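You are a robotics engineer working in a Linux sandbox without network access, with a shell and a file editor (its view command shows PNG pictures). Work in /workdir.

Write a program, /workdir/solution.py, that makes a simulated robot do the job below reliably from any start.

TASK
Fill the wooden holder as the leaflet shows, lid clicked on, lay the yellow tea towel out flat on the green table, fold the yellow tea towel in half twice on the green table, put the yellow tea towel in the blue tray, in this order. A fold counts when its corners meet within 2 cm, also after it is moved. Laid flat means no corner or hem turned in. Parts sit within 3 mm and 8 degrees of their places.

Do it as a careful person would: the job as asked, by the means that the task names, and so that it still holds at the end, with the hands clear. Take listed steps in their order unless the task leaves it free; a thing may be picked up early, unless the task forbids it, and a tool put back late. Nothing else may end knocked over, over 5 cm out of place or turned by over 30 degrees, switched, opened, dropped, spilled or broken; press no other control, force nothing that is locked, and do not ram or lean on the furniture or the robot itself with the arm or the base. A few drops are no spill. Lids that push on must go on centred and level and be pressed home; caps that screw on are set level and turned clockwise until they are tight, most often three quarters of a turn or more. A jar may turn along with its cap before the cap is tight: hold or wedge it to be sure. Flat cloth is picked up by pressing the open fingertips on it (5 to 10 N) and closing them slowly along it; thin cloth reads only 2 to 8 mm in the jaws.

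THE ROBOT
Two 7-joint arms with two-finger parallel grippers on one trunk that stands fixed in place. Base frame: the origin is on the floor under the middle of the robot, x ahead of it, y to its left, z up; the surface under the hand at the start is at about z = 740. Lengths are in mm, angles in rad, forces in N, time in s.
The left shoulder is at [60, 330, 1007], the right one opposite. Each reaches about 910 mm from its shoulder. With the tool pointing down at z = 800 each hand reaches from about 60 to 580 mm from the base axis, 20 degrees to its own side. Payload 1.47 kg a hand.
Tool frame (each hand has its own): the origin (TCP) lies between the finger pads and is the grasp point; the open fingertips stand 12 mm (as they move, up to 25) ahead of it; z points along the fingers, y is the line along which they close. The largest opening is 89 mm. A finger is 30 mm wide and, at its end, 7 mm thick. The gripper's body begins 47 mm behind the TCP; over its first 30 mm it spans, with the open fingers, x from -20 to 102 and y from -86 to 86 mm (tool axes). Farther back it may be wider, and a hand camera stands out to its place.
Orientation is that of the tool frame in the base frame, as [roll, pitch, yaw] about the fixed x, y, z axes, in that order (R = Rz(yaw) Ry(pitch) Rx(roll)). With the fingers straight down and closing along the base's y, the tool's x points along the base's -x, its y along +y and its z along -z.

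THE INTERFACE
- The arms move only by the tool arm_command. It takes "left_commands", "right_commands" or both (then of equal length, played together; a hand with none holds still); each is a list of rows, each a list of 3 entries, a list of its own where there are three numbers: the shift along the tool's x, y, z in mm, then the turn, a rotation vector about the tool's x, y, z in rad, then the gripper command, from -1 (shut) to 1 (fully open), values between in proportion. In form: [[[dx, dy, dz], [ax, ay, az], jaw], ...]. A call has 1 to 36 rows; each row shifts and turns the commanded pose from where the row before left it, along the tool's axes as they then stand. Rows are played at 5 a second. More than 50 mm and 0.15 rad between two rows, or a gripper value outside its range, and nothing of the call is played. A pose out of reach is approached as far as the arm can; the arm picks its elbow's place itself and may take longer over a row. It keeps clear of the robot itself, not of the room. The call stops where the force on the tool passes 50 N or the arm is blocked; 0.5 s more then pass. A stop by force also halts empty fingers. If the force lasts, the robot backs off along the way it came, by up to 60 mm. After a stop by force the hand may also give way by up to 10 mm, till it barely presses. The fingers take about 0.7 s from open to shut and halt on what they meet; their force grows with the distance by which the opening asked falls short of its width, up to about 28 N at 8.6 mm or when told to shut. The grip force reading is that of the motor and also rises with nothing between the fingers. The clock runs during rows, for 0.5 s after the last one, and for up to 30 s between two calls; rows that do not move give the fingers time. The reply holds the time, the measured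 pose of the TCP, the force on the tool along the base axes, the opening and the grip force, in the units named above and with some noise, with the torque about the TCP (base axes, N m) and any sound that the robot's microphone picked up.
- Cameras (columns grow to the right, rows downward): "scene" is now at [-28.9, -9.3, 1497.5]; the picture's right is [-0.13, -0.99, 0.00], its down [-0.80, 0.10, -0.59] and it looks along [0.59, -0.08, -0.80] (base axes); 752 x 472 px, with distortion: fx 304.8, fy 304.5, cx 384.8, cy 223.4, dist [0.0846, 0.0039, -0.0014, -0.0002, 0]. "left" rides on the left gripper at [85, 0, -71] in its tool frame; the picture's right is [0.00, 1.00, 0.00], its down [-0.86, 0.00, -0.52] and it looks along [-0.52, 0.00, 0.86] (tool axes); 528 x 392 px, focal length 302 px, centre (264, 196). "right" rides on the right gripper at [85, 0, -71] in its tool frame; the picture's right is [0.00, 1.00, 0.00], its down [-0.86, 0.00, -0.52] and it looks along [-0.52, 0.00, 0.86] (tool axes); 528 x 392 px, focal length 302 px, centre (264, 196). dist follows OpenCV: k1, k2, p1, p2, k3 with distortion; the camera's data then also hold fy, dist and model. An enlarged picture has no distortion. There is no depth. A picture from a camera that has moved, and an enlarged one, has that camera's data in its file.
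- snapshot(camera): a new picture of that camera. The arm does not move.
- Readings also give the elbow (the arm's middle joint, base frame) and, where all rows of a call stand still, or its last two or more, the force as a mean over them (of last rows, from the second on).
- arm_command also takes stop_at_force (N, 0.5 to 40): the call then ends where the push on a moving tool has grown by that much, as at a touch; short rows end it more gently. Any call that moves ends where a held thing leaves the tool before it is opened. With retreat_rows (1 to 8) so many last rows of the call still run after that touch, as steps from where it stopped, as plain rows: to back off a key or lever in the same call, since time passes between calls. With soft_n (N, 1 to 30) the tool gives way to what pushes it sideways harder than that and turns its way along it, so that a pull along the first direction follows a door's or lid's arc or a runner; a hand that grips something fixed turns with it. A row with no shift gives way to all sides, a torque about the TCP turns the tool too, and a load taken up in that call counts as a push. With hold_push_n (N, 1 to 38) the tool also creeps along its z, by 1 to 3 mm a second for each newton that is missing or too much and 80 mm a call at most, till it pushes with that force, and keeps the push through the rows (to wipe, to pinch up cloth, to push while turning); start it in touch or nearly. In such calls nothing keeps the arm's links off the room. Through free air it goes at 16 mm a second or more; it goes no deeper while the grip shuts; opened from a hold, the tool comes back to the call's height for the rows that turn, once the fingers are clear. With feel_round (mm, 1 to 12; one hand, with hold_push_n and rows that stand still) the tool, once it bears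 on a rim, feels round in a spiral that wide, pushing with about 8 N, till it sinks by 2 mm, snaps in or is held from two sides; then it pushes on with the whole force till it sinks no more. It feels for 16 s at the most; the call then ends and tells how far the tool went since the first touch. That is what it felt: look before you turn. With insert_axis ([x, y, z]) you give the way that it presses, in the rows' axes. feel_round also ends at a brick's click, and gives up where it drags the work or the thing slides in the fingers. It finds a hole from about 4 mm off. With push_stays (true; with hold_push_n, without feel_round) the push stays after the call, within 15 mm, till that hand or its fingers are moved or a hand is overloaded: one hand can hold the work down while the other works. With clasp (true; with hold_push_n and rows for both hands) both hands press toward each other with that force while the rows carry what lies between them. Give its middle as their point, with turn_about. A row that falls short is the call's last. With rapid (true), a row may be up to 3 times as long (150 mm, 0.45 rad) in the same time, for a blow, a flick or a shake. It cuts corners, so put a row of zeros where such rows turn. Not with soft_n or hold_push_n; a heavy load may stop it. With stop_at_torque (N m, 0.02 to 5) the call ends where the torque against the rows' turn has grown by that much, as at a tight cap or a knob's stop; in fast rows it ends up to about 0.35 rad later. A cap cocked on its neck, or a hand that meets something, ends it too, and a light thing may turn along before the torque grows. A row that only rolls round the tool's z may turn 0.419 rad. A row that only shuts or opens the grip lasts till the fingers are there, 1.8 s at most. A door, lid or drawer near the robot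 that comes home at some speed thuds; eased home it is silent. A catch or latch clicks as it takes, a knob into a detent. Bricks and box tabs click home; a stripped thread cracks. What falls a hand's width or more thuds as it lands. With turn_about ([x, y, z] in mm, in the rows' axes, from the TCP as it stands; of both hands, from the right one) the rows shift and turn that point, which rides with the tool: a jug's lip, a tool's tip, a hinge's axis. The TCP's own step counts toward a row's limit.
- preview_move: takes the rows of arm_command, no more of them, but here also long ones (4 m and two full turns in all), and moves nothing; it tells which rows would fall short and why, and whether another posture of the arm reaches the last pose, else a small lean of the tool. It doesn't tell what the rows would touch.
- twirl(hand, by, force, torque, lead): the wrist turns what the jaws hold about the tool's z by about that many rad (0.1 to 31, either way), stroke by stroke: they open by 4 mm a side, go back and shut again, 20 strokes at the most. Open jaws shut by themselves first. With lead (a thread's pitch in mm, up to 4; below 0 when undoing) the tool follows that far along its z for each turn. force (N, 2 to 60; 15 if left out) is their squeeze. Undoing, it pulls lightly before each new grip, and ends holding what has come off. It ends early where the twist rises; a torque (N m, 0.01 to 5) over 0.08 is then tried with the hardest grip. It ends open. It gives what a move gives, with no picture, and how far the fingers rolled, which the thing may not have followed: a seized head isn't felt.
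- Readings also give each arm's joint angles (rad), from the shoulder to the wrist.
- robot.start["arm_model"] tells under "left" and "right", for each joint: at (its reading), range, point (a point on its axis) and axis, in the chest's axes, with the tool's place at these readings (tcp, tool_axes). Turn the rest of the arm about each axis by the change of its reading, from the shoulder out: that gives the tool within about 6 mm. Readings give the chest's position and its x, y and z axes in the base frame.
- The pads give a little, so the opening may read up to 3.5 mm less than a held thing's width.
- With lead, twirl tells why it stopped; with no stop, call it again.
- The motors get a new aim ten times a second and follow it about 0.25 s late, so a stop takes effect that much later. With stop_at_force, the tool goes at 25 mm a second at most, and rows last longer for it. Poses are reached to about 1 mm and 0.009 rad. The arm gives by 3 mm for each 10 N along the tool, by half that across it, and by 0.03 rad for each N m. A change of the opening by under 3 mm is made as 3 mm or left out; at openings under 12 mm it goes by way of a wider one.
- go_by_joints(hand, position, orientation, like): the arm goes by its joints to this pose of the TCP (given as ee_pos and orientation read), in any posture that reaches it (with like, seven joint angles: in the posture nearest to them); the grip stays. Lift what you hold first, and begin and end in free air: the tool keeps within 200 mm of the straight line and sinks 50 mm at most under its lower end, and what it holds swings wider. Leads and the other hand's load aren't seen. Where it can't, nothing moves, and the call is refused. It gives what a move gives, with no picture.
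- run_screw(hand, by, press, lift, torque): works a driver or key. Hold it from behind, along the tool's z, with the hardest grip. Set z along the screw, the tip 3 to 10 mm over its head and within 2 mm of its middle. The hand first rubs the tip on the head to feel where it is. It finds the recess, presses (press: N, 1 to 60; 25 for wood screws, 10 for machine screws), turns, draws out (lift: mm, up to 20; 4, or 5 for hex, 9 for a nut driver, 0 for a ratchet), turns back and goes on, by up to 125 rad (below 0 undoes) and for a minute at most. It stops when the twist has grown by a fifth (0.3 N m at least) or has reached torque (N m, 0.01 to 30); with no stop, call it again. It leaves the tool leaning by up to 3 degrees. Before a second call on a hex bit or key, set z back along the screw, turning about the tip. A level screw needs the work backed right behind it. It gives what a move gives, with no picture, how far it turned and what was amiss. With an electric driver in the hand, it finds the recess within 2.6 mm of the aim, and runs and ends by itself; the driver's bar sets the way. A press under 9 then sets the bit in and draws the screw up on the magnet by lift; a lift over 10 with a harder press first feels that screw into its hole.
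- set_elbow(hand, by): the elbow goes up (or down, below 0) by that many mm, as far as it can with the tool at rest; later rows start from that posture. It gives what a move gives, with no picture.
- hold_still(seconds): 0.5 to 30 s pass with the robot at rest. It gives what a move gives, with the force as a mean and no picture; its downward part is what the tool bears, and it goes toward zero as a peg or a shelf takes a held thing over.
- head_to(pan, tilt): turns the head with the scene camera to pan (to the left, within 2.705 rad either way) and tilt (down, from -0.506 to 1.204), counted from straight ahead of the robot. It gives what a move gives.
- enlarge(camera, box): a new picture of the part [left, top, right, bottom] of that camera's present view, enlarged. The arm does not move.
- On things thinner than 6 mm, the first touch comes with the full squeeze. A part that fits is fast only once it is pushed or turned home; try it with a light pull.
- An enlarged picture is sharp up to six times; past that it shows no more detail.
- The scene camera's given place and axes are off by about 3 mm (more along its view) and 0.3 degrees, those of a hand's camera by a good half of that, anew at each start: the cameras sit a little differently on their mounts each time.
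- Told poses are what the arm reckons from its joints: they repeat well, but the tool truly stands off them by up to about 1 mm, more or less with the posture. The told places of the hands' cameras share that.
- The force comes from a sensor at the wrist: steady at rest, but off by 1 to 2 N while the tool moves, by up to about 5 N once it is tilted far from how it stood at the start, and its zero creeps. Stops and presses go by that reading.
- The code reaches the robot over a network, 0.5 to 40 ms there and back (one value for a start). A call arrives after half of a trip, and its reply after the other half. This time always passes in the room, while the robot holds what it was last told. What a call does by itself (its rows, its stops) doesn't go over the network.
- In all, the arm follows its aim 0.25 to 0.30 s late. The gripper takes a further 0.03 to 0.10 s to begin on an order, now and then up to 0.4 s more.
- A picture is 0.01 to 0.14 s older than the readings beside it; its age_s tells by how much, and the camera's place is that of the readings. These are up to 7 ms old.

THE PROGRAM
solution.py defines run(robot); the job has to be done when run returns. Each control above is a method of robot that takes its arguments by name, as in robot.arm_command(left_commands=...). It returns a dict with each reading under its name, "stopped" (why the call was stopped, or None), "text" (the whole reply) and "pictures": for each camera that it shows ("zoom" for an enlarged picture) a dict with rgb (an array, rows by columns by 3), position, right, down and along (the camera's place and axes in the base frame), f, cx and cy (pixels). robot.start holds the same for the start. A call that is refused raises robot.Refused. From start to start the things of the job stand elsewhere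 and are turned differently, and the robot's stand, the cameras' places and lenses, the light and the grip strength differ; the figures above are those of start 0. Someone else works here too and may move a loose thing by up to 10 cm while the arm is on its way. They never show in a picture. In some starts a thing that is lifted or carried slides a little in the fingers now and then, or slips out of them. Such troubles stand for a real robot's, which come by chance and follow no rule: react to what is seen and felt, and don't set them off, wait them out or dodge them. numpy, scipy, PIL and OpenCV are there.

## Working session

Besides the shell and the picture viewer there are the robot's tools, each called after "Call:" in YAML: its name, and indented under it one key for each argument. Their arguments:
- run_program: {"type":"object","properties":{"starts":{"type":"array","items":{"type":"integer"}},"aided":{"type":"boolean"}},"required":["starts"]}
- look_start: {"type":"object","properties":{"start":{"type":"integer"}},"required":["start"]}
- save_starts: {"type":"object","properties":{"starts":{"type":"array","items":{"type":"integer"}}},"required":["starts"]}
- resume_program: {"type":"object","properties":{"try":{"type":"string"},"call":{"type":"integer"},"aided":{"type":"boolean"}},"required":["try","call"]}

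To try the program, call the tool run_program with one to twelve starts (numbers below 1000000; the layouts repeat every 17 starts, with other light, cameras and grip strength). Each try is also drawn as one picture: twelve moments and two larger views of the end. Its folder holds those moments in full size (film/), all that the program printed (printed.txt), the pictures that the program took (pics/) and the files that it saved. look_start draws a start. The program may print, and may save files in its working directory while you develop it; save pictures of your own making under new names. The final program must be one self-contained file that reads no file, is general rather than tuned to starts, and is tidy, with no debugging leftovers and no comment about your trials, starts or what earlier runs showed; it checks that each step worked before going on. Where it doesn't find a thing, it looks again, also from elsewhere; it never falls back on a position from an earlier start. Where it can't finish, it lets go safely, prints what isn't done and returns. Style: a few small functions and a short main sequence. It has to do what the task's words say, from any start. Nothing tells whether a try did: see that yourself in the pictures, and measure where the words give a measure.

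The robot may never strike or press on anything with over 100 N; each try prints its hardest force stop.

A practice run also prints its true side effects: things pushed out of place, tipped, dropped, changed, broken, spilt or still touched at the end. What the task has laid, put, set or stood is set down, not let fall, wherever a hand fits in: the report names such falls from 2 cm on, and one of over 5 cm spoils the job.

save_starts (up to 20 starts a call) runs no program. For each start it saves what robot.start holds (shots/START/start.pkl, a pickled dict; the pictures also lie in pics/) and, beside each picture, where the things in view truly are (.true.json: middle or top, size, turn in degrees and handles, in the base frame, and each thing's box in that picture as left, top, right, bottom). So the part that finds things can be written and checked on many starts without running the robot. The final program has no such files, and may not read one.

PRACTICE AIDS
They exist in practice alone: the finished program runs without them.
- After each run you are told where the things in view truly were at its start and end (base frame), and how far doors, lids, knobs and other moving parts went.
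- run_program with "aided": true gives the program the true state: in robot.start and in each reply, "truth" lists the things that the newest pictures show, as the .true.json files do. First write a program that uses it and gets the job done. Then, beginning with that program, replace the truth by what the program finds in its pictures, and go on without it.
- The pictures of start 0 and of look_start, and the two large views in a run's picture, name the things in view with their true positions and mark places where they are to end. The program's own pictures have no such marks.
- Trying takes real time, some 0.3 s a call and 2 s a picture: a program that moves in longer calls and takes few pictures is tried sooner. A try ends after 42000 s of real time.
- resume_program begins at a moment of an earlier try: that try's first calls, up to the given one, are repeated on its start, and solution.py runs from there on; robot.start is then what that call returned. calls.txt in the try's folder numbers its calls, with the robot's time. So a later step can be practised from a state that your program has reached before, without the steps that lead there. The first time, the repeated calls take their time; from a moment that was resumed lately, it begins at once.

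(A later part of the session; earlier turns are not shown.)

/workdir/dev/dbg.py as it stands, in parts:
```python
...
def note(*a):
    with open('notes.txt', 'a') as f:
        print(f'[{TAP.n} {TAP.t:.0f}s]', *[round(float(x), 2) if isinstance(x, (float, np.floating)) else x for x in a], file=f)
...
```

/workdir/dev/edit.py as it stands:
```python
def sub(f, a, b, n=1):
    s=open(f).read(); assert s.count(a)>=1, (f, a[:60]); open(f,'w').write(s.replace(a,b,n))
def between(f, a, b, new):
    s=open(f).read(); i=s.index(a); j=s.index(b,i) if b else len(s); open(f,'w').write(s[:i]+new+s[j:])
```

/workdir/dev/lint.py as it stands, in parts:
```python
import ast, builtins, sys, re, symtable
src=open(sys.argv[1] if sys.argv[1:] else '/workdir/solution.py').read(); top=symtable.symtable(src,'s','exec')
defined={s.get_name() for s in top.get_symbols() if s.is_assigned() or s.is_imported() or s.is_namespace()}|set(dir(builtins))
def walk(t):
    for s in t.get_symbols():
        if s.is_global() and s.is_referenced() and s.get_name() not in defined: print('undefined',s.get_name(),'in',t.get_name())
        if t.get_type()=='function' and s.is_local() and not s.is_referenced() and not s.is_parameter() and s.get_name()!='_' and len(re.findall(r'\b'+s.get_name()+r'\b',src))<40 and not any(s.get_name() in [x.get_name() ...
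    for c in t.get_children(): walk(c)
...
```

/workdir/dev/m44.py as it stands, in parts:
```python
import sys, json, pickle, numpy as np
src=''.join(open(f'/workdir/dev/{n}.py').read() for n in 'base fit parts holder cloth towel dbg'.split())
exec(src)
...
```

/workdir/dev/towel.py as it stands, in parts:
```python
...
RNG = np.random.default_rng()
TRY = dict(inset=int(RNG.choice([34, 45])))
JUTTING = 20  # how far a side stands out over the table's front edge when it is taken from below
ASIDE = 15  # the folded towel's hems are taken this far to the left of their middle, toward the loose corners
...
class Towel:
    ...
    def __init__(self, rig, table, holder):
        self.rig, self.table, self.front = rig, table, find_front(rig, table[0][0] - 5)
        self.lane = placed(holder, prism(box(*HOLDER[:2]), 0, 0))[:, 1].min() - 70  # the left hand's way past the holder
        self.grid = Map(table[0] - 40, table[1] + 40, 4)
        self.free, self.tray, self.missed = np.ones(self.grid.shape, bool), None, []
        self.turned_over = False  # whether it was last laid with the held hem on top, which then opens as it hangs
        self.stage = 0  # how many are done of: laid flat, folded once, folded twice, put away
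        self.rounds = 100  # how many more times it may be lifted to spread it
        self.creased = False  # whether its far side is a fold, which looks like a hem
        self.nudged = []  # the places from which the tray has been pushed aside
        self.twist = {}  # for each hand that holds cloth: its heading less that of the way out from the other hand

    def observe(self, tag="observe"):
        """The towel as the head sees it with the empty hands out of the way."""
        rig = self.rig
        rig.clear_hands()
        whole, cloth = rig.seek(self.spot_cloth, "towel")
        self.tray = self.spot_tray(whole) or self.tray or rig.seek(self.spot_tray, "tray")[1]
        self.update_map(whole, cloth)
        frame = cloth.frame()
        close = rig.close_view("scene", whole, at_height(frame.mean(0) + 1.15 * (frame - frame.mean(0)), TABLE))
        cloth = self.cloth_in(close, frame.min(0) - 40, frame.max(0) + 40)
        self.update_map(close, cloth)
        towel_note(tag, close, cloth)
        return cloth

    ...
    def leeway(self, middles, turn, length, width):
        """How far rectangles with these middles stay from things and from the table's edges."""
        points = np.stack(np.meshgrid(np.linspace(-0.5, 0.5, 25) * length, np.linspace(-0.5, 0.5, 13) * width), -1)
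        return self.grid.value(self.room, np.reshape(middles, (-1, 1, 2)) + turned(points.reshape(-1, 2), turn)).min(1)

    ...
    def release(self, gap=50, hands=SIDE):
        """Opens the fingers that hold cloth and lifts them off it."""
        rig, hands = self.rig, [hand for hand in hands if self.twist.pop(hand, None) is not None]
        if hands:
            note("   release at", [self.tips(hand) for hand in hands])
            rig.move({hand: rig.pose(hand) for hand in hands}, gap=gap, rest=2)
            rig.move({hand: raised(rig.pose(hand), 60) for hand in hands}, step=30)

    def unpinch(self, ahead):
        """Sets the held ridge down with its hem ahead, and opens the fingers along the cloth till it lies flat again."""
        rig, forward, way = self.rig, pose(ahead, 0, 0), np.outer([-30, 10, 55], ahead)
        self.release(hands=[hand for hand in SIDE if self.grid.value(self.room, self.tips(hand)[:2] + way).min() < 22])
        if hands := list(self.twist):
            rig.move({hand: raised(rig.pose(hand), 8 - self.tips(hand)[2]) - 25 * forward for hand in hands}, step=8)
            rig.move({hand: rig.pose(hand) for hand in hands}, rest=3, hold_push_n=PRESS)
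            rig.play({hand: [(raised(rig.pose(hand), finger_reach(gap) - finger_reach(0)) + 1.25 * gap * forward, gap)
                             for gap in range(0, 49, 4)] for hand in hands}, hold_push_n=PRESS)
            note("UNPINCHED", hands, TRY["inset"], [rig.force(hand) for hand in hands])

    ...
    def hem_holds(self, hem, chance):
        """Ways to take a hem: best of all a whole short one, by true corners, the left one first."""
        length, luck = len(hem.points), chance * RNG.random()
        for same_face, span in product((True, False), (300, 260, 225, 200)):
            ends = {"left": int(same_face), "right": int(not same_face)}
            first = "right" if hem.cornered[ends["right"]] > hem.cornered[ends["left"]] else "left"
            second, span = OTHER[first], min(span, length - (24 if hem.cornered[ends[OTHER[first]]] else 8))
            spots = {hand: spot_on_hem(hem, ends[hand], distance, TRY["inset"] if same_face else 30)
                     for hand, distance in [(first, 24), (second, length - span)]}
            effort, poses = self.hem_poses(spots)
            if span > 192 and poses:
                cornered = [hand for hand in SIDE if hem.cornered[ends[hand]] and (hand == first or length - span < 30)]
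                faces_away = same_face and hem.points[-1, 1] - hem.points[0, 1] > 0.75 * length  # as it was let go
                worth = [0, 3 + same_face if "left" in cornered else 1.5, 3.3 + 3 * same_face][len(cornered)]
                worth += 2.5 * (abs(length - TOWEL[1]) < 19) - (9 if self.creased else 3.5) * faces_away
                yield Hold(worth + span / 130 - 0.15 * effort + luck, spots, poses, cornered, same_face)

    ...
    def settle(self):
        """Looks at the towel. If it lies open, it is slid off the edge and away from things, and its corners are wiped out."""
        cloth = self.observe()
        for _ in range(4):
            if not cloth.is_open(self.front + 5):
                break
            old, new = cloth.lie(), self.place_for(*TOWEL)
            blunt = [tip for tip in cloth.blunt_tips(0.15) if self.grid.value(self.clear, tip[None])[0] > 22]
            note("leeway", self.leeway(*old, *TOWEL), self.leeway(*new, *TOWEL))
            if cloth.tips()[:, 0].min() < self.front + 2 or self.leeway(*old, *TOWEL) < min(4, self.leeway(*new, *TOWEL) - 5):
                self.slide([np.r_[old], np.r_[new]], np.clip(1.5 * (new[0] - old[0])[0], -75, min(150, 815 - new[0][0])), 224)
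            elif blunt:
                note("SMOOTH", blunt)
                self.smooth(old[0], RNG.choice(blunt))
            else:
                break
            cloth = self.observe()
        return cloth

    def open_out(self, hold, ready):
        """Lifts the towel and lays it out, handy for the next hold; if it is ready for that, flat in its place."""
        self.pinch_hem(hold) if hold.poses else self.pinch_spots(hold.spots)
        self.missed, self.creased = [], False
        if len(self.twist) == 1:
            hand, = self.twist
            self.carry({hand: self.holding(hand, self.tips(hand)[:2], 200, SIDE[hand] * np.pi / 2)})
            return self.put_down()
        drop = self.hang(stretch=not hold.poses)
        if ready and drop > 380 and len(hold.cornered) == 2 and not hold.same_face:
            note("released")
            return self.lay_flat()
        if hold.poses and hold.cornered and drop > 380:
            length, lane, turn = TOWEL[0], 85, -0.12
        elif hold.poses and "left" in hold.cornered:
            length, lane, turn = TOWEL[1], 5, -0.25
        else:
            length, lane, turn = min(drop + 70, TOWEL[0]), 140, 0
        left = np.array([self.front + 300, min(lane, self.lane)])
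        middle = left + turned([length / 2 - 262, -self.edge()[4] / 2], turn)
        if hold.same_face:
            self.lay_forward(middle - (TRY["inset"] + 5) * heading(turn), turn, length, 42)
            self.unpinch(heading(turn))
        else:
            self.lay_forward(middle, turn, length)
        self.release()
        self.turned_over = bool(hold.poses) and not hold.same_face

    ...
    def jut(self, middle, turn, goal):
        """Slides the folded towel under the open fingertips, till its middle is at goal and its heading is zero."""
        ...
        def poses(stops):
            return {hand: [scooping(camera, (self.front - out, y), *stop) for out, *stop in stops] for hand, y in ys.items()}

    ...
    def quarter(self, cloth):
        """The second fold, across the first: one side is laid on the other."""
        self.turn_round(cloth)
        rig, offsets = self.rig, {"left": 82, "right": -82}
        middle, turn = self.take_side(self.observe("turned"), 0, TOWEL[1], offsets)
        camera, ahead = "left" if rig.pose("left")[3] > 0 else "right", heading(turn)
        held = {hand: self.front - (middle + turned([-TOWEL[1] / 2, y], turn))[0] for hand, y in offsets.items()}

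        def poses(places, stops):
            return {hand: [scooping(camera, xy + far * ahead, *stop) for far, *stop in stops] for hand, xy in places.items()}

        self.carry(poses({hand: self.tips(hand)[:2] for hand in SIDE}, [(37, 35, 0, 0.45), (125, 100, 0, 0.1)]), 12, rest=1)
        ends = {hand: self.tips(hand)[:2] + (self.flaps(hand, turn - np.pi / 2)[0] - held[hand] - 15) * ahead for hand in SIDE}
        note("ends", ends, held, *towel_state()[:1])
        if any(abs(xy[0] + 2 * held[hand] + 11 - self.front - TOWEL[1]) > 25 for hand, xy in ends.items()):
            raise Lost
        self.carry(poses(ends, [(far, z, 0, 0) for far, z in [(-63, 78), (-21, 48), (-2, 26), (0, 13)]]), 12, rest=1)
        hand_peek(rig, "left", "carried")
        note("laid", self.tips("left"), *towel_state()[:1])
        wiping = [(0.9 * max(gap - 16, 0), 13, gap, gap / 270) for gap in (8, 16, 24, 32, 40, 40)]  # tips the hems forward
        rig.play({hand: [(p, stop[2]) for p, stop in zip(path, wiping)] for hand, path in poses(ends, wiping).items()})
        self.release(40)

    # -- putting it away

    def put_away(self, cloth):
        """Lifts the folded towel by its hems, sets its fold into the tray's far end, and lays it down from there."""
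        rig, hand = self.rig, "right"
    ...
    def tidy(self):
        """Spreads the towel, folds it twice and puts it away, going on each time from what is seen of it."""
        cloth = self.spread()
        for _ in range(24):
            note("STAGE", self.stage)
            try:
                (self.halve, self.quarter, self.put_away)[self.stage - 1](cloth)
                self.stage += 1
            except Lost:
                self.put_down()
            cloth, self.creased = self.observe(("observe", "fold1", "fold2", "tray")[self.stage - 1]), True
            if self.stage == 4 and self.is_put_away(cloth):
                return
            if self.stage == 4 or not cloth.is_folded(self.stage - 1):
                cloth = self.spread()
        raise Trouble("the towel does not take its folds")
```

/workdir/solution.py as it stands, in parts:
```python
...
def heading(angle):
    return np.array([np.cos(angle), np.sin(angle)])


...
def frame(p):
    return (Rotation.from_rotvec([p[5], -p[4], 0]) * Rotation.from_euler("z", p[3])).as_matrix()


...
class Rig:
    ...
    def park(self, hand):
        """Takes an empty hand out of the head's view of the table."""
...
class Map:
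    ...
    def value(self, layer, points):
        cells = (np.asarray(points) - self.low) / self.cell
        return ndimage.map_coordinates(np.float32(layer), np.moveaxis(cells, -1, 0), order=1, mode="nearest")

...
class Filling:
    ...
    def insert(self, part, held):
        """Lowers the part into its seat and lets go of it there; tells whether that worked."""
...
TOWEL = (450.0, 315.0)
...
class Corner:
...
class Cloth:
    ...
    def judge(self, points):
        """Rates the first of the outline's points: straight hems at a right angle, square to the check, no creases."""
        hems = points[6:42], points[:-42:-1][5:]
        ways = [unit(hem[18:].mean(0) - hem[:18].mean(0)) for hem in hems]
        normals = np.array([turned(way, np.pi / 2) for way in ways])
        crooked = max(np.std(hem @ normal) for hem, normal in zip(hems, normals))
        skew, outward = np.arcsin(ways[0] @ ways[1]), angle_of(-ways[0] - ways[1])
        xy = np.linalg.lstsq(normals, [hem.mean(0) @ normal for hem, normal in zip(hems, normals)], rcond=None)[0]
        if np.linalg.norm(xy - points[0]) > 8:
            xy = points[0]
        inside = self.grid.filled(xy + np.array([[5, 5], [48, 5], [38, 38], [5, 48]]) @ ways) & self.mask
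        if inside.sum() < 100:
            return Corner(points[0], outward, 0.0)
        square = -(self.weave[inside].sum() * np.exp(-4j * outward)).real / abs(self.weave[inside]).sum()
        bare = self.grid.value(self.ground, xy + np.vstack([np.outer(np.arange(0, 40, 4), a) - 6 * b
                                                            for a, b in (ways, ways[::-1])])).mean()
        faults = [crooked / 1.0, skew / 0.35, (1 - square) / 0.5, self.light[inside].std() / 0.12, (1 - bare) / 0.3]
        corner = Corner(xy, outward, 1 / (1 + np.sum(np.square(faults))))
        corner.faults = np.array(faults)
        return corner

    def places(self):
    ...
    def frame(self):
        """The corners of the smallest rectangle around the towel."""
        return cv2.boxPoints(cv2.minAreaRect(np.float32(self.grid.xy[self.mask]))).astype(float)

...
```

```bash
cd /workdir/dev && cat holder.py main.py full.sh
```

```text
# ---------------------------------------------------------------- filling the holder

HAND = "left"
CLEAR = TABLE + 78  # a carried part's underside passes over everything at this height
PECKS = [np.vstack([[0, 0], circle(radius, count)]) - [0.9, 0]  # rounds of tries around a seat, in the hand's axes
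         for radius, count in [(1, 4), (1.6, 7), (2.6, 11)]]


def finger_blinds(rig):
    """Solids that hold the two fingers."""
    hand, gap = rig.pose(HAND), rig.width(HAND)
    finger = prism(box(37, 22), -finger_reach(gap) - 2, 40)
    return [placed(hand, finger + [0, side * (gap / 2 + 9), 0]) for side in (-1, 1)]


def grasp_pose(part, at, turn, pitch):
    """The hand's pose when it holds the part whose underside is at `at`."""
    askew = abs(pitch - at[4:] @ heading(turn))
    tips = placed(at, [0, 0, part.tips + 15 * np.sin(askew) * (part.tips < 10)])
    return tips_at(pose(at, 0, turn, pitch * heading(turn)), tips, part.width)


def room_around(view, part, at, table):
    """A map of how far the table is free around a part."""
    grid = Map(at[:2] - 90, at[:2] + 90, 1.5)
    taken = grid.layer(view, ~colours(view)["green"], TABLE + 15) > 0.5
    taken &= ((grid.xy > table[0] + 15) & (grid.xy < table[1] - 15)).all(-1)
    for solid in solids_of(part):
        own = view.on_plane(view.pixels(placed(at, solid)), TABLE + 15)
        taken &= ~ndimage.binary_dilation(grid.filled(own), iterations=3)
    taken[0, 0] = True
    return grid, ndimage.distance_transform_edt(~taken) * grid.cell


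class Filling:
    """Puts the parts into the holder, with the left hand."""

    def __init__(self, rig, table):
        self.rig, self.table = rig, table
        self.filled, self.spots, self.holder = [], {}, None
        self.levels = []  # the table's height as the hand's camera has seen it

    def levelled(self, p):
        return pose(p, np.median(self.levels), p[3])

    def overviews(self):
        """Views of the parts' side of the table: the head's first, then the hand's from several places."""
        rig, (low, high) = self.rig, self.table
        rig.park(HAND)
        area = np.array([[low[0], high[1]], [low[0], high[1] - 700], [low[0] + 480, high[1] - 350]])
        yield rig.close_view("scene", rig.view("scene"), at_height(area, TABLE))
        for ahead, across in [(120, 170), (330, 170), (330, 430), (120, 430), (120, 700)]:
            yield rig.look(HAND, (min(low[0] + ahead, 650), high[1] - across), 260)

    def seat(self, part):
        return pose(placed(self.holder, part.seat), self.holder[2] + part.seat[2], self.holder[3])

    def seated_solids(self):
        return [placed(self.seat(part), solid * [1.1, 1.1, 1]) for part in self.filled for solid in solids_of(part)]

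    def off_holder(self, points):
        return (abs(turned(points - self.holder[:2], -self.holder[3])) - np.array(HOLDER[:2]) / 2).max(-1)

    def is_loose(self, xy):
        return self.off_holder(xy) > 0 and (xy > self.table[0] - 25).all() and (xy < self.table[1] + 25).all()

    def survey(self, view):
        """Notes where the view shows the parts that are still to go in."""
        grid = Map(self.table[0] + [-25, 350], self.table[1] + [-100, 25], 1.25)
        for part in RINGS + [STAMPS[0], POT, LID]:
            if part.kind == "stamp" or part not in self.filled:
                self.spots[self.key(part)] = [xy for xy in spot_parts(view, grid, part) if self.is_loose(xy)][:6]

    @staticmethod
    def key(part):
        return part.kind if part.kind == "stamp" else part.name

    def find_holder(self):
        """Fixes the holder's pose with the hand's camera, starting where it was seen last."""
        rig, views, guess = self.rig, self.overviews(), self.holder
        while True:
            if guess is not None:
                rig.rise(HAND, TABLE + 160)
                rig.move({HAND: upright(HAND, guess, TABLE + 210)}, step=30, rest=1)
                view = rig.view(HAND)
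                found = spot_holder(view, Map(guess[:2] - 260, guess[:2] + 260, 4), self.filled)
                note("holder", guess, found)
                if found is not None:
                    break
            view = next(views, None)
            if view is None:
                raise Trouble("the holder is nowhere to be seen")
            guess = spot_holder(view, Map(*self.table, 4), self.filled)
            if guess is not None and self.holder is None:
                self.holder = guess
                self.survey(view)
        if self.levels:
            found[3] = self.holder[3] + wrap(found[3] - self.holder[3], np.pi)
        elif np.linalg.norm(self.holder[:2] - found[:2]) < 15:
            rig.scene_error = self.holder[:3] - at_height(found[:2], TABLE)
        self.levels.append(found[2])
        self.holder = self.levelled(found)
        return view

    def inspect(self, xy, parts):
        """Looks at a place from above; gives (part, pose, view) if one of the parts stands there or near."""
        for _ in range(2):
            view = self.rig.look(HAND, xy, 130)
            near = [spot for spot in spot_parts(view, Map(xy - 140, xy + 140, 1.25), parts[0]) if self.is_loose(spot)]
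            if not near:
                note("nothing at", xy, parts[0].name)
                return None
            last, xy = xy, min(near, key=lambda spot: np.linalg.norm(spot - xy))
            if np.linalg.norm(xy - last) < 30:
                break
        close = self.rig.close_view(HAND, view, prism(box(75, 75) + xy, TABLE, TABLE + 50))
        p, share, part = max(((*fit_loose(close, part, xy), part) for part in parts), key=lambda fit: fit[1])
        note("inspect", part.name, p[:4], share)
        if share < (0.75 if part.kind == "stamp" else 0.55):
            return None
        self.levels.append(p[2])
        return part, self.levelled(p), view

    def find(self, parts):
        views = self.overviews()
        while True:
            spots = self.spots.get(self.key(parts[0]), [])
            while spots:
                if found := self.inspect(spots.pop(0), parts):
                    return found
            view = next(views, None)
            if view is None:
                raise Trouble(f"the {parts[0].name} is nowhere to be seen")
            self.survey(view)

    def choose_grasp(self, part, at, grid, room):
        """The hand's pose on the part: with room for the fingers, and in reach here and over the seat."""
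        fingers = np.array([[x, side * (part.width / 2 + y)] for x in range(-16, 17, 4) for y in (5, 12, 19)
                            for side in (-1, 1)])
        choices = []
        for twist in np.arange(-2.0, 2.01, 0.1):
            turn = bearing(HAND, at) + twist
            for pitch in np.arange(0, 0.4, 0.04):
                grasp = grasp_pose(part, raised(at, TABLE - np.median(self.levels)), turn, pitch)
                over = carried(grasp, at, self.goal(part, at, grasp))
                if in_reach(HAND, raised(grasp, 70)) and in_reach(HAND, raised(over, 70)):
                    free = min(grid.value(room, turned(fingers, turn) + at[:2]).min(), 10)
                    choices.append((abs(twist) + abs(over[3] - bearing(HAND, over)) + 12 * pitch - free, grasp))
                    break
        if not choices:
            raise Trouble(f"the {part.name} is out of reach")
        return min(choices, key=lambda choice: choice[0])[1]

    def goal(self, part, held, hand):
        """The pose on its seat that the held part gets to with the wrist least turned."""
        seat = self.seat(part)
        turn = held[3] + bearing(HAND, seat) - hand[3]
        if part.sides:
            turn += wrap(seat[3] - turn, 2 * np.pi / part.sides)
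        elif part.kind != "ring":  # the fingers pass between the stamps' stems
            turn += wrap(seat[3] - bearing(HAND, seat), np.pi / 2)
        return pose(seat, seat[2], turn)

    def holds(self, part):
        return abs(self.rig.width(HAND) - part.width + 1.5) < 4

    def grip(self, part):
        """Shuts the fingers on the part; tells whether they hold it."""
        rig, here = self.rig, self.rig.pose(HAND)
        rig.move({HAND: here}, gap=part.width + 4, rest=1)
        rig.move({HAND: here}, gap=part.width - 10, rest=2)
        if self.holds(part):
            return True
        note("EMPTY", rig.width(HAND))
        self.let_go(part)
        return False

    def let_go(self, part):
        self.rig.move({HAND: self.rig.pose(HAND)}, gap=part.width + 10, rest=2)

    def draw_clear(self, part, at, grid, room):
        """Slides a part that is hemmed in to where there is room, with the shut fingers in it or on it."""
        rig, (low, high) = self.rig, self.table
        way = max(circle(1, 16), key=lambda way: grid.value(room, at[:2] + np.outer([25, 45, 65], way)).sum())
        top = tips_at(upright(HAND, at, TABLE + 70), at_height(at[:2], TABLE + part.height + 8), 0)
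        rig.rise(HAND)
        rig.move({HAND: [raised(top, 60), top]}, gap=0, step=15, rest=1)
        rig.move({HAND: raised(top, -part.height - 4)}, step=3, stop_at_force=4)
        shift = np.clip(at[:2] + 45 * way, low + 40, high - 40) - at[:2]
        rig.move({HAND: rig.pose(HAND) + np.r_[shift, 0, 0, 0, 0]}, step=8, hold_push_n=4)
        rig.move({HAND: raised(rig.pose(HAND), 50)}, step=15)

    def pick(self, part, at, view):
        """Grips the part; gives its pose between the fingers, or None."""
        rig, (grid, room) = self.rig, room_around(view, part, at, self.table)
        grasp = self.choose_grasp(part, at, grid, room)
        above = raised(grasp, part.height - part.tips + 12)
        rig.move({HAND: [raised(grasp, 70), above]}, gap=part.width + 18, step=30, rest=2)
        view = rig.view(HAND)
        seen, share = fit_pose(view, part_edges(view, part), at, [3, 3, 0, 0.1 * bool(part.sides), 0, 0],
                               finger_blinds(rig))
        note("pregrasp", (seen - at)[:4], share, grasp[3:])
        if share < 0.15 or np.linalg.norm(seen[:2] - at[:2]) > (12 if share > 0.7 else 5):
            keep("pregrasp", view, at=at, part=part.name, blinds=finger_blinds(rig))
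            return None
        grasp[:2] += seen[:2] - at[:2]
        if rig.move({HAND: grasp}, step=5, stop_at_force=6):
            note("BUMP")
            if part.kind != "stamp":
                self.draw_clear(part, seen, grid, room)
            return None
        if not self.grip(part):
            return None
        across = heading(grasp[3] + np.pi / 2)
        seen[:2] -= (seen[:2] - rig.pose(HAND)[:2]) @ across * across
        return seen

    def carry(self, held, to, **options):
        """Moves the held part to a pose; gives the pose that it has then."""
        hand = self.rig.pose(HAND)
        self.rig.move({HAND: carried(hand, held, to)}, **options)
        return carried(held, hand, self.rig.pose(HAND))

    def compare(self, part, held):
        """Fits the held part and the holder in one picture; gives the part's pose and whether the holder is there."""
        rig = self.rig
        view, blinds = rig.view(HAND), finger_blinds(rig)
        close = rig.close_view(HAND, view, placed(held, prism(circle(max(part.width, 36) / 2 + 6), 0, part.height)))
        edges, spin = part_edges(close, part), 0.1 * bool(part.sides)
        seen, share = fit_pose(close, edges, held, [2, 2, 0, spin, 0.03, 0.03], blinds)
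        slid, better = fit_pose(close, edges, held, [4, 4, 4, 3 * spin, 0.1, 0.1], blinds, (8, 5, 3, 1.5, 0.8))
        note("   free fit", np.r_[(slid - held)[:3] @ frame(rig.pose(HAND)), np.degrees((slid - held)[3:])], better)
        if better > share + 0.2:
            seen, share = slid, better
        blinds += [placed(seen, solid * [1.15, 1.15, 1]) for solid in solids_of(part)] + self.seated_solids()
        holder, agree = fit_pose(view, holder_edges(view, self.filled), self.levelled(self.holder),
                                 [5, 5, 0, 0.1, 0, 0], blinds, (9, 5, 3, 1.5, 0.8))
        note("compare part", np.r_[(seen - held)[:3] @ frame(rig.pose(HAND)), np.degrees((seen - held)[3:])], round(share, 2),
             "holder", np.r_[(holder - self.holder)[:3], np.degrees((holder - self.holder)[3])], round(agree, 2))
        keep("compare", view, close=vars(close), held=held, seen=seen, holder=holder, guess=self.holder, blinds=blinds,
             part=part.name, hand=rig.pose(HAND), width=rig.width(HAND), filled=[p.name for p in self.filled])
        if agree > 0.45:
            self.holder = holder
        return seen if share > 0.3 else held, agree > 0.45

    def align(self, part, held):
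        """Brings the held part over its seat; gives its pose, or None if it has left the fingers."""
        rig = self.rig
        held = self.carry(held, raised(held, CLEAR - held[2]), step=20)
        for _ in range(6):
            if self.holds(part):
                goal = self.goal(part, held, rig.pose(HAND))
                held = self.carry(held, raised(goal, CLEAR - goal[2]), step=20, rest=2)
            if not self.holds(part):
                return None
            held, there = self.compare(part, held)
            if not there:
                hand = rig.pose(HAND)
                self.find_holder()
                held = carried(held, hand, rig.pose(HAND))
            elif np.linalg.norm((held - self.goal(part, held, rig.pose(HAND)))[[0, 1, 3]] * [1, 1, 60]) < 6:
                return held
        raise Trouble("the holder does not keep its place")

    def insert(self, part, held):
        """Lowers the part into its seat and lets go of it there; tells whether that worked."""
        for pecks in PECKS:
            held = self.align(part, held)
            if held is None:
                return False
            goal = self.goal(part, held, self.rig.pose(HAND))
            held = self.carry(held, raised(goal, held[2] - goal[2]))
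            held = self.carry(held, raised(goal, part.depth + 4), step=12, rest=1)
            for offset in turned(pecks, self.rig.pose(HAND)[3]):
                aim = goal + np.r_[offset, 0, 0, 0, 0]
                held = self.carry(held, raised(aim, part.depth + 3), rest=1)
                held = self.carry(held, raised(aim, -3), step=1.5, stop_at_force=4)
                note("down", offset, (held - goal)[:3], self.rig.force(HAND), self.rig.width(HAND), (self.rig.state["stopped"] or "")[:60])
                if not self.holds(part):
                    return False
                if held[2] - goal[2] < 3:
                    self.let_go(part)
                    return True
                held = self.carry(held, raised(held, goal[2] + part.depth + 3 - held[2]))
        return False

    def put_back(self, part, grasp):
        """Sets a part that is still in the fingers down where it was picked up."""
        if self.holds(part):
            rig, over = self.rig, raised(grasp, CLEAR - TABLE)
            rig.move({HAND: [raised(rig.pose(HAND), max(over[2] - rig.pose(HAND)[2], 0)), over, raised(grasp, 15)]}, step=20)
            rig.move({HAND: raised(grasp, -5)}, step=3, stop_at_force=4)
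            self.let_go(part)

    def is_seated(self, part, view):
        """Whether a view from above the holder shows the part in its seat."""
        seat = self.seat(part)
        close = self.rig.close_view(HAND, view, placed(seat, prism(circle(40), 0, part.height)))
        p, share = fit_pose(close, part_edges(close, part), seat, [3, 3, 3, 0.1 * bool(part.sides), 0.1, 0.1])
        note("seated?", part.name, p - seat, share)
        return share > 0.4 and np.linalg.norm((p - seat)[:3]) < 3.5 and np.linalg.norm((p - seat)[3:]) < 0.13

    def find_fallen(self, part, xy, lying):
        """The pose of a part that has fallen near xy, and how well the pictures agree."""
        rig, others = self.rig, [(done, self.seat(done)) for done in self.filled]
        for reach, height in [(130, 190), (30, 150)]:
            view = rig.look(HAND, xy, height)
            at, share = fit_fallen(view, part, xy, reach, self.holder, others, lying)
            note("fallen", at, share, [t for n, t in TAP.truth.items() if part.name.split()[0] in n])
            keep("fallen", view, at=at, part=part.name, xy=xy, holder=self.holder, filled=[p.name for p in self.filled])
            xy = at[:2]
        close = rig.close_view(HAND, view, prism(box(90, 90) + xy, at[2], at[2] + part.height))
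        keep("fallen close", close, at=at, part=part.name)
        at, share = fit_pose(close, part_edges(close, part), at, [4, 4, 6, 0.2 * bool(part.sides), 0.2, 0.2], slack=0.2 + lying)
        return at, share * (at[2] > TABLE - 15)

    def stand_up(self, part, at, home):
        """Takes a part that leans, lies or is on the holder back to its old place; tells whether the fingers got it."""
        rig, turn, tilt = self.rig, bearing(HAND, at), np.linalg.norm(at[4:])
        if part.kind == "ring" and is_lying(at) and at[4:] @ heading(turn) > 0:  # either side may be its top
            at = pose_of(placed(at, [0, 0, part.height]), frame(at) * [1, -1, -1], 0)
        if tilt > 0.15:
            turn += wrap(angle_of(-at[4:]) - turn, np.pi * (1 + is_lying(at)))
        pitch = np.clip(at[4:] @ heading(turn), -0.35 * (part.kind != "ring" or not is_lying(at)), 0.8)
        grasp = grasp_pose(part, at, turn, pitch)
        rig.move({HAND: raised(grasp, 70)}, gap=part.width + 18, rest=1)
        rig.move({HAND: raised(grasp, -3)}, step=5, stop_at_force=6)
        if not self.grip(part):
            return False
        held = self.carry(at, raised(at, max(CLEAR + 10 - at[2], 40)), step=20)
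        level = pose(home, CLEAR, at[3], is_lying(at) * (tilt + pitch - 0.9) * unit(at[4:]))  # the rest it tips by itself
        held = self.carry(self.carry(held, level, step=20), raised(level, TABLE + 35 - CLEAR), step=20)
        self.carry(held, raised(level, TABLE - 5 - CLEAR), step=3, stop_at_force=4)
        self.let_go(part)
        return True

    def turn_over(self, xy):
        """Turns the upturned lid over in two quarter turns, between which it stands on its rim."""
        rig, ahead, gap = self.rig, bearing(HAND, xy), LID.width + 14

        def on_lid(turn, pitch, z):
            p = pose(xy, 0, turn, pitch * heading(turn))
            return tips_at(p, at_height(xy, TABLE + z) + frame(p) @ [12, 0, -5], LID.width)

        def merit(turn):
            room = self.off_holder(xy + np.outer(np.arange(-200, 140, 10), heading(turn))).min()
            reach = rig.can_reach(HAND, [on_lid(turn, pitch, 20) for pitch in (1.1, 0.3, -0.55)], gap)
            note("   heading", turn - ahead, reach, room)
            return reach, min(room, 100) - 10 * abs(turn - ahead)

        turn = max(ahead + np.arange(-1.8, 1.81, 0.3), key=merit)
        rig.move({HAND: [on_lid(turn, 1.05, 110), on_lid(turn, 1.05, 30)]}, gap=gap, step=25)
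        for low, pitch, high in [(7, -0.5, 20), (20, -0.25, 11)]:
            rig.move({HAND: [on_lid(turn, 0.3, 20)] * (low > 10) + [on_lid(turn, 1.05, low)]}, step=5, rest=1)
            if not self.grip(LID):
                return
            rig.move({HAND: [on_lid(turn, 1.05, 35), on_lid(turn, pitch, 35), on_lid(turn, pitch, high + 6)]}, step=8)
            rig.move({HAND: on_lid(turn, pitch, high - 3)}, step=2, stop_at_force=3)
            self.let_go(LID)
            rig.view(HAND); note("   turned", rig.pose(HAND) - on_lid(turn, pitch, high), TAP.truth.get("dye pot lid"))

    def recover(self, part, home):
        """Sees where a part has fallen, and stands it up if need be; tells whether it has fallen into its seat."""
        xy = self.rig.pose(HAND)[:2]
        note("SLIPPED", self.rig.width(HAND), xy, self.rig.state["stopped"])
        if np.linalg.norm(xy - self.seat(part)[:2]) < 60 and self.is_seated(part, self.find_holder()):
            return True
        for aside, lying in product([(0, 0), (-70, 0), (-30, -70), (-30, 70)], (False, True)):
            at, share = self.find_fallen(part, xy + aside, lying)
            note("   fallen close", at, share)
            if share < 0.5:
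                continue
            xy = at[:2]
            if np.linalg.norm(at[4:]) < 0.2 and self.is_loose(xy):
                break
            if self.stand_up(part, at, home):
                xy = home[:2]
                break
            if np.linalg.norm(xy - self.seat(part)[:2]) < 60 and self.is_seated(part, self.find_holder()):
                return True
        self.spots[self.key(part)].insert(0, xy)
        return False

    def click_lid(self):
        """Presses the lid home with the shut fingers."""
        rig = self.rig
        top = raised(self.seat(LID), LID.height)
        for _ in range(3):
            rig.rise(HAND, top[2] + 60)
            above = upright(HAND, top, top[2] + 45, bearing(HAND, top) + np.pi / 2)
            lowest = np.clip(np.linalg.norm(above[4:]) * 150, 0, 6) * unit(above[4:])  # a leaning tip bears on its edge
            above = tips_at(above, top[:3] + [*lowest, 12], 0)
            rig.move({HAND: above}, gap=0, rest=2)
            rig.sounds.clear()
            rig.move({HAND: raised(above, -20)}, step=1.5, stop_at_force=5)
            note("touch", (rig.pose(HAND) - above)[:3])
            for _ in range(20):
                force = rig.force(HAND)
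                if rig.sounds or np.linalg.norm(force) > 43:
                    break
                rig.move({HAND: rig.pose(HAND) + np.r_[0.15 * force[:2], -2.5, 0, 0, 0]}, step=1)
                note("pressed", (rig.pose(HAND) - above)[:3], rig.force(HAND), rig.sounds, rig.state["stopped"])
            rig.move({HAND: raised(rig.pose(HAND), 40)})
            if any("snap" in sound or "click" in sound for sound in rig.sounds):
                return
        raise Trouble("the lid did not click")

    def place(self, parts):
        """Puts one of these parts into the holder."""
        for _ in range(8):
            part, at, view = self.find(parts)
            upturned = part is LID and is_upturned(view, at)
            held = self.turn_over(at[:2]) if upturned else self.pick(part, at, view)
            if held is None:
                self.spots[self.key(part)].insert(0, at[:2])
                continue
            grasp = self.rig.pose(HAND)
            try:
                seated = self.insert(part, held)
            finally:
                self.put_back(part, grasp)
            if seated or self.recover(part, at):
                self.filled.append(part)
                return
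        raise Trouble(f"the {part.name} is not in the holder")

    def fill(self):
        self.find_holder()
        for parts in [[ring] for ring in RINGS] + [STAMPS] * 4 + [[POT], [LID]]:
            self.place([part for part in parts if part not in self.filled])
        self.click_lid()
        self.check()

    def shows(self, part, view):
        seat = self.seat(part)
        p, share = fit_pose(view, part_edges(view, part), seat, [3, 3, 0, 0.1 * bool(part.sides), 0, 0], slack=0.4)
        note("check", part.name, p - seat, share)
        return share > 0.45 and np.linalg.norm((p - seat)[:2]) < 3.5

    def check(self):
        """Makes sure that the parts which show from above are in their seats."""
        view = self.find_holder()
        keep("filled", view, holder=self.holder)
        for part in STAMPS + [RINGS[-1], LID]:
            if not (self.shows(part, view) or self.is_seated(part, view)):
                raise Trouble(f"the {part.name} does not sit in its place")


# ---------------------------------------------------------------- the job

STEPS = ["fill the holder", "lay the towel out flat", "fold it once", "fold it again", "put it in the tray"]


def run(robot):
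    robot = Tap(robot)
    rig, towel = Rig(robot), None
    try:
        rig.clear_hands()
        filling = Filling(rig, rig.seek(find_table, "green table")[1])
        filling.fill()
        note("PART1 DONE real", time.time() - robot.t0, "scene error", rig.scene_error, "holder", filling.holder)
        rig.clear_hands()
        towel = Towel(rig, rig.seek(find_table, "green table")[1], filling.holder)
        TRY["limit"] = robot.t + LIMIT if robot.truth else 1e9
        towel.tidy()
        filling.check()
        print("The holder is filled, and the towel lies folded in the tray.")
    except (Trouble, robot.Refused) as trouble:
        note("TROUBLE", trouble)
        print(f"Stopped, as {trouble}. Not done:", ", ".join(STEPS[towel.stage + 1 if towel else 0:] or STEPS[:1]))
        if towel:
            towel.put_down()
    rig.clear_hands()
    note("real", time.time() - robot.t0)
cd /workdir/dev; cat base.py fit.py parts.py holder.py cloth.py towel.py dbg.py main.py > ../solution.py; echo "LIMIT = $1" >> ../solution.py; python3 -m py_compile ../solution.py
```

```bash
cd /workdir/dev && cat dbg.py
```

```text
# ---- development helpers
import pickle, time, os
np.set_printoptions(precision=2, suppress=True, linewidth=200)
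TAP = None; LOG = []
class Tap:
    """Wraps the robot: keeps the truth."""
    def __init__(s, robot):
        global TAP
        TAP = s
        s._r = robot; s.start = robot.start; s.Refused = robot.Refused; s.truth = {}; s.n = 0; s.last = None; s.t0 = time.time(); s.t = 0
        s._note(robot.start)
    def _note(s, r):
        for t in r.get('truth') or []: s.truth[t['name']] = t
        s.last = r; s.t = r.get('time', s.t)
        return r
    def __getattr__(s, name):
        def f(**kw):
            r = getattr(s._r, name)(**kw); s.n += 1
            if 'sound' in r.get('text', '') or 'heard' in r.get('text', ''): note('SOUND', [l for l in r['text'].split('\n') if 'sound' in l or 'heard' in l])
            return s._note(r)
        return f
def note(*a):
    with open('notes.txt', 'a') as f:
        print(f'[{TAP.n} {TAP.t:.0f}s]', *[round(float(x), 2) if isinstance(x, (float, np.floating)) else x for x in a], file=f)
def keep(tag, v, **kw):
    with open('log.pkl', 'ab') as f:
        pickle.dump(dict(tag=tag, n=TAP.n, **(vars(v) if v is not None else {}), **kw), f)
def show(g, tag, h):
    r = g.state
    note(f"{tag} {h[0]} {np.round(g.pose(h)[:3],1).tolist()} {np.round(g.pose(h)[3:],2).tolist()} F={r[h+'_contact_force']} w={r[h+'_grip_width']} {'STOP '+r['stopped'][:70] if r['stopped'] else ''}")
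def towel_state():
    t = TAP.truth.get('yellow tea towel')
    if not t: return ()
    C = np.array(t['own_corners'])
    return (C.astype(int).tolist(), 'open', t['lies_open'], 'top', t['top_z'], 'sides', np.linalg.norm(C - np.roll(C, -1, 0), axis=1).round(), 'diag', np.linalg.norm(C[:2] - C[2:], axis=1).round())
def towel_note(tag, view, cloth):
    note(tag.upper(), 'area', round(cloth.area / 1000), cloth.lengths().round(), [round(float(c.quality), 2) for c in cloth.corners[:5]], *towel_state())
    keep(tag, view, truth=TAP.truth.get('yellow tea towel'), low=cloth.grid.low, high=cloth.grid.xy[-1, -1])
def hold_note(h):
    note('HOLD', 'hem' if h.poses else 'loose', 'same' if h.same_face else 'flip', ''.join(k[0] for k in h.cornered) or '-', h.worth,
         *[f"{k[0]}{s.quality:.1f} {s.xy.round().tolist()} {true_miss(s.xy)}" for k, s in h.spots.items()], *[p[3:] for p in (h.poses or {}).values()])
def towel_peek(rig, tag, *a, view=None):
    v = view or rig.view('scene')
    note('  ' + tag, *a, *towel_state())
    keep('peek ' + tag, v, truth=TAP.truth.get('yellow tea towel'))
def towel_close(rig, tag, xy, *a):
    v = rig.view('scene')
    note('  ' + tag, *a, *towel_state())
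    keep('close ' + tag, rig.close_view('scene', v, prism(box(340, 340) + xy[:2], TABLE, TABLE + 120)), truth=TAP.truth.get('yellow tea towel'))
def true_miss(xy):
    t = TAP.truth.get('yellow tea towel')
    return 'miss %d' % np.linalg.norm(np.array(t['own_corners'])[:, :2] - xy, axis=1).min() if t else ''
def ridge_note(t, near, tag):
    T = TAP.truth.get('yellow tea towel'); d = None
    if T:
        t.rig.view('scene'); C = np.array(TAP.truth['yellow tea towel']['own_corners'], float)
        d = (C[:, :2] - t.tips(near)[:2]) @ heading(t.edge()[3] + np.pi / 2)
    note('RIDGE', tag, 'true', None if d is None else d.round(), 'w', t.rig.width(near), t.rig.width(OTHER[near]))
def hand_close(rig, hand, tag, p):
    v = rig.view(hand); keep('hand ' + tag, v); keep('close ' + tag, rig.close_view('scene', rig.view('scene'), prism(box(400, 400) + p[:2] + [80, 0], TABLE, TABLE + 60)))
    note('  ' + tag, *towel_state())

def hand_peek(rig, hand, tag):
    v = rig.view(hand); keep('hand ' + tag, v); T = TAP.truth.get('yellow tea towel'); d = ()
    if T:
        C = np.array(T['own_corners'], float); M = rig.pose(hand); u = heading(M[3]); d = ('across', ((C[:, :2] - M[:2]) @ turned(u, np.pi / 2)).round(), 'along', ((C[:, :2] - M[:2]) @ u).round(), 'z', C[:, 2] - TABLE)
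    note('  ' + tag, *d, 'w', rig.width('left'), rig.width('right'))

def balance_note(t, hand, view, xy, outward, hi, lo):
    T = TAP.truth.get('yellow tea towel'); d = ()
    if T:
        C = np.array(T['own_corners'], float); o, a = turned(C[:, :2] - xy, -outward).T; near = o > -100
        d = ('true', a[near].round(), 'out', o[near].round(), 'z', C[near, 2] - TABLE)
    note('  BALANCE', hand, hi + lo, hi, lo, *d)
    keep('balance', view, xy=xy, outward=outward, truth=T, hand=hand)
def true_gap(times):
    C = np.array(TAP.truth['yellow tea towel']['own_corners'], float); D = np.linalg.norm(C[:, None] - C[None], axis=-1)
    return D.max() if times == 2 else min(max(D[0, 1], D[2, 3]), max(D[0, 3], D[1, 2]))
```

```bash
cd /workdir/dev && cp towel.py towel20.py && cat > /tmp/e.py <<'E'
import sys; sys.path.insert(0,'/workdir/dev')
from edit import *
f='towel.py'
sub(f,'TRY = dict(inset=int(RNG.choice([34, 45])))\n','')
sub(f,'TRY["inset"] if same_face else 30','45 if same_face else 30')
sub(f,'middle - (TRY["inset"] + 5) * heading(turn)','middle - 50 * heading(turn)')
sub(f,'note("UNPINCHED", hands, TRY["inset"], ','note("UNPINCHED", hands, 45, ')
sub(f,'self.rounds = 100','self.rounds = 60')
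sub(f,'''path in poses(ends, wiping).items()})
        self.release(40)
''','''path in poses(ends, wiping).items()})
        self.release(40)
        middle += TOWEL[1] / 4 * ahead
        if self.leeway(middle, turn, TOWEL[1] / 2, TOWEL[0] / 2) < 15:  # its corners need room to be seen and to be turned
            rig.park("left")
            self.jut(middle, turn, middle - [70, 0])
''')
sub('dbg.py','TAP = None; LOG = []','TAP = None; LOG = []; TRY = {}')
E
python3 /tmp/e.py
cat > strip.py <<'E'
import ast, re
DEBUG = {'note', 'keep', 'towel_note', 'hold_note', 'towel_peek', 'towel_close', 'hand_peek', 'balance_note'}
src = ''.join(open(f'/workdir/dev/{n}.py').read() for n in 'base fit parts holder cloth towel main'.split())
def once(a, b):
    global src
    assert src.count(a) == 1, (a, src.count(a))
    src = src.replace(a, b)
lines = src.split('\n'); drop = set()
for node in ast.walk(ast.parse(src)):
    if isinstance(node, ast.Expr) and isinstance(node.value, ast.Call) and getattr(node.value.func, 'id', None) in DEBUG:
        drop |= set(range(node.lineno - 1, node.end_lineno))
drop |= {k for k, l in enumerate(lines) if re.search(r'\bTAP\b|\bTRY\b|\bTap\(|if astray > 20 and', l)}
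src = '\n'.join(l for k, l in enumerate(lines) if k not in drop)
once('def observe(self, tag="observe")', 'def observe(self)')
once('self.observe(("observe", "fold1", "fold2", "tray")[self.stage - 1])', 'self.observe()')
src = re.sub(r'self\.observe\("\w+"\)', 'self.observe()', src)
once('''        corner = Corner(xy, outward, 1 / (1 + np.sum(np.square(faults))))
        corner.faults = np.array(faults)
        return corner
''', '''        return Corner(xy, outward, 1 / (1 + np.sum(np.square(faults))))
''')
src = open('/workdir/dev/head.txt').read() + src
ast.parse(src)
open('/workdir/solution.py', 'w').write(src)
print(len(src.split('\n')), 'lines; longest', max(map(len, src.split('\n'))))
E
cat > head.txt <<'E'
"""Fills the wooden holder, lays the tea towel out flat, folds it twice and puts it in the tray.

Lengths are in mm, angles in rad, places in the robot's base frame.
"""
E
python3 strip.py; cat lint.py; python3 lint.py; python3 -m pyflakes ../solution.py
```

```text
1937 lines; longest 132
import ast, builtins, sys, re, symtable
src=open(sys.argv[1] if sys.argv[1:] else '/workdir/solution.py').read(); top=symtable.symtable(src,'s','exec')
defined={s.get_name() for s in top.get_symbols() if s.is_assigned() or s.is_imported() or s.is_namespace()}|set(dir(builtins))
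def walk(t):
    for s in t.get_symbols():
        if s.is_global() and s.is_referenced() and s.get_name() not in defined: print('undefined',s.get_name(),'in',t.get_name())
        if t.get_type()=='function' and s.is_local() and not s.is_referenced() and not s.is_parameter() and s.get_name()!='_' and len(re.findall(r'\b'+s.get_name()+r'\b',src))<40 and not any(s.get_name() in [x.get_name() for x in c.get_symbols()] for c in t.get_children()): print('unused',s.get_name(),'in',t.get_name())
    for c in t.get_children(): walk(c)
walk(top)
tree=ast.parse(src)
names={n.name for n in ast.walk(tree) if isinstance(n,(ast.FunctionDef,ast.ClassDef))}
stored={n.attr for n in ast.walk(tree) if isinstance(n,ast.Attribute) and isinstance(n.ctx,ast.Store)}
for n in sorted(names|stored|(defined-set(dir(builtins)))):
    if len(re.findall(r'\b'+n+r'\b',src))<2 and not n.startswith('__'): print('never used',n)
for n in ast.walk(tree):
    if isinstance(n,ast.Attribute) and isinstance(n.value,ast.Name) and n.value.id=='self' and n.attr not in names|stored: print('no attr',n.attr)
unused span in move
unused start in move
unused hulls in covered
unused best_place in fit_fallen
unused edges in fit_fallen
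unused leeway in fit_fallen
unused green in spot_holder
unused wood in spot_holder
unused guess in spot_holder
unused finger in finger_blinds
unused run in evenly
unused frame in tips
unused gaps in gather
unused forward in unpinch
unused depth in loose_holds
unused pitch in hem_poses
unused later in hem_poses
unused flip in hem_poses
unused line in lay_flat
unused spacing in lay_flat
unused brink in lay_flat
unused less in scoop
unused y in poses
python3.13: No module named pyflakes
```

```bash
cd /workdir/dev && cat > lint2.py <<'E'
import ast
t=ast.parse(open('/workdir/solution.py').read())
for f in ast.walk(t):
    if isinstance(f,ast.FunctionDef):
        st={n.id for n in ast.walk(f) if isinstance(n,ast.Name) and isinstance(n.ctx,ast.Store)}|{a.arg for a in f.args.args}
        ld={n.id for n in ast.walk(f) if isinstance(n,ast.Name) and isinstance(n.ctx,ast.Load)}
        if st-ld-{'_','self'}: print(f.name,st-ld-{'_','self'})
E
python3 lint2.py; grep -n "#" ../solution.py | cut -c1-170 | awk -F'#' '{print $2}' | head -70; tail -25 ../solution.py; cp ../solution.py final1.py
```

```text
 ---------------------------------------------------------------- geometry
 ---------------------------------------------------------------- cameras
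 ---------------------------------------------------------------- the robot
 ---------------------------------------------------------------- fitting shapes to pictures
 ---------------------------------------------------------------- maps of the table
 ---------------------------------------------------------------- the holder and its parts
 where it is gripped
 how far above its underside the fingertips hold it
 its underside's place in the holder's frame
 how far it sinks into or over its seat
 turns that look alike; 0 if it is round
 blur widens a thin, bright rim
 ---------------------------------------------------------------- filling the holder
 a carried part's underside passes over everything at this height
 rounds of tries around a seat, in the hand's axes
 the table's height as the hand's camera has seen it
 the fingers pass between the stamps' stems
 either side may be its top
 the rest it tips by itself
 a leaning tip bears on its edge
 ---------------------------------------------------------------- seeing the towel
 from this quality on, a pointed place is most likely a corner of the hems
 heading of its tip
 near 1 for a corner of the hems that lies flat and bare
 a millimetre apart, with the cloth on their left
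 whether the first point is a true corner, and whether the last is
 the near half is a little stretched from being slid
 ---------------------------------------------------------------- handling the towel
 how far a side stands out over the table's front edge when it is taken from below
 the folded towel's hems are taken this far to the left of their middle, toward the loose corners
 the force with which fingertips bear on the cloth
 with its front edge nearer than this, the hands have little room between it and the trunk
 held at this height, the towel hangs free
 heading of the ridge that the fingers make, toward the towel's edge
 for a hem: the hands' poses, to pinch it at once
 the hands that hold a true corner
 whether the hem is laid down with the same face up, and so not turned over
 the wrist cannot come nearer to the shoulder
 the left hand's way past the holder
 whether it was last laid with the held hem on top, which then opens as it hangs
 how many are done of: laid flat, folded once, folded twice, put away
 how many more times it may be lifted to spread it
 whether its far side is a fold, which looks like a hem
 the places from which the tray has been pushed aside
 for each hand that holds cloth: its heading less that of the way out from the other hand
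 fingers have room in the tray too
 -- holding
 one hand alone draws it out from the other side
 -- spreading
 as it was let go
 -- folding
 the wrists must fit between the shoulders
 less tilt keeps the two elbows off the trunk
 tips the hems forward
 its corners need room to be seen and to be turned
 -- putting it away
 ---------------------------------------------------------------- the job
                cloth = self.spread()
        raise Trouble("the towel does not take its folds")


# ---------------------------------------------------------------- the job

STEPS = ["fill the holder", "lay the towel out flat", "fold it once", "fold it again", "put it in the tray"]


def run(robot):
    rig, towel = Rig(robot), None
    try:
        rig.clear_hands()
        filling = Filling(rig, rig.seek(find_table, "green table")[1])
        filling.fill()
        rig.clear_hands()
        towel = Towel(rig, rig.seek(find_table, "green table")[1], filling.holder)
        towel.tidy()
        filling.check()
        print("The holder is filled, and the towel lies folded in the tray.")
    except (Trouble, robot.Refused) as trouble:
        print(f"Stopped, as {trouble}. Not done:", ", ".join(STEPS[towel.stage + 1 if towel else 0:] or STEPS[:1]))
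        if towel:
            towel.put_down()
    rig.clear_hands()
```

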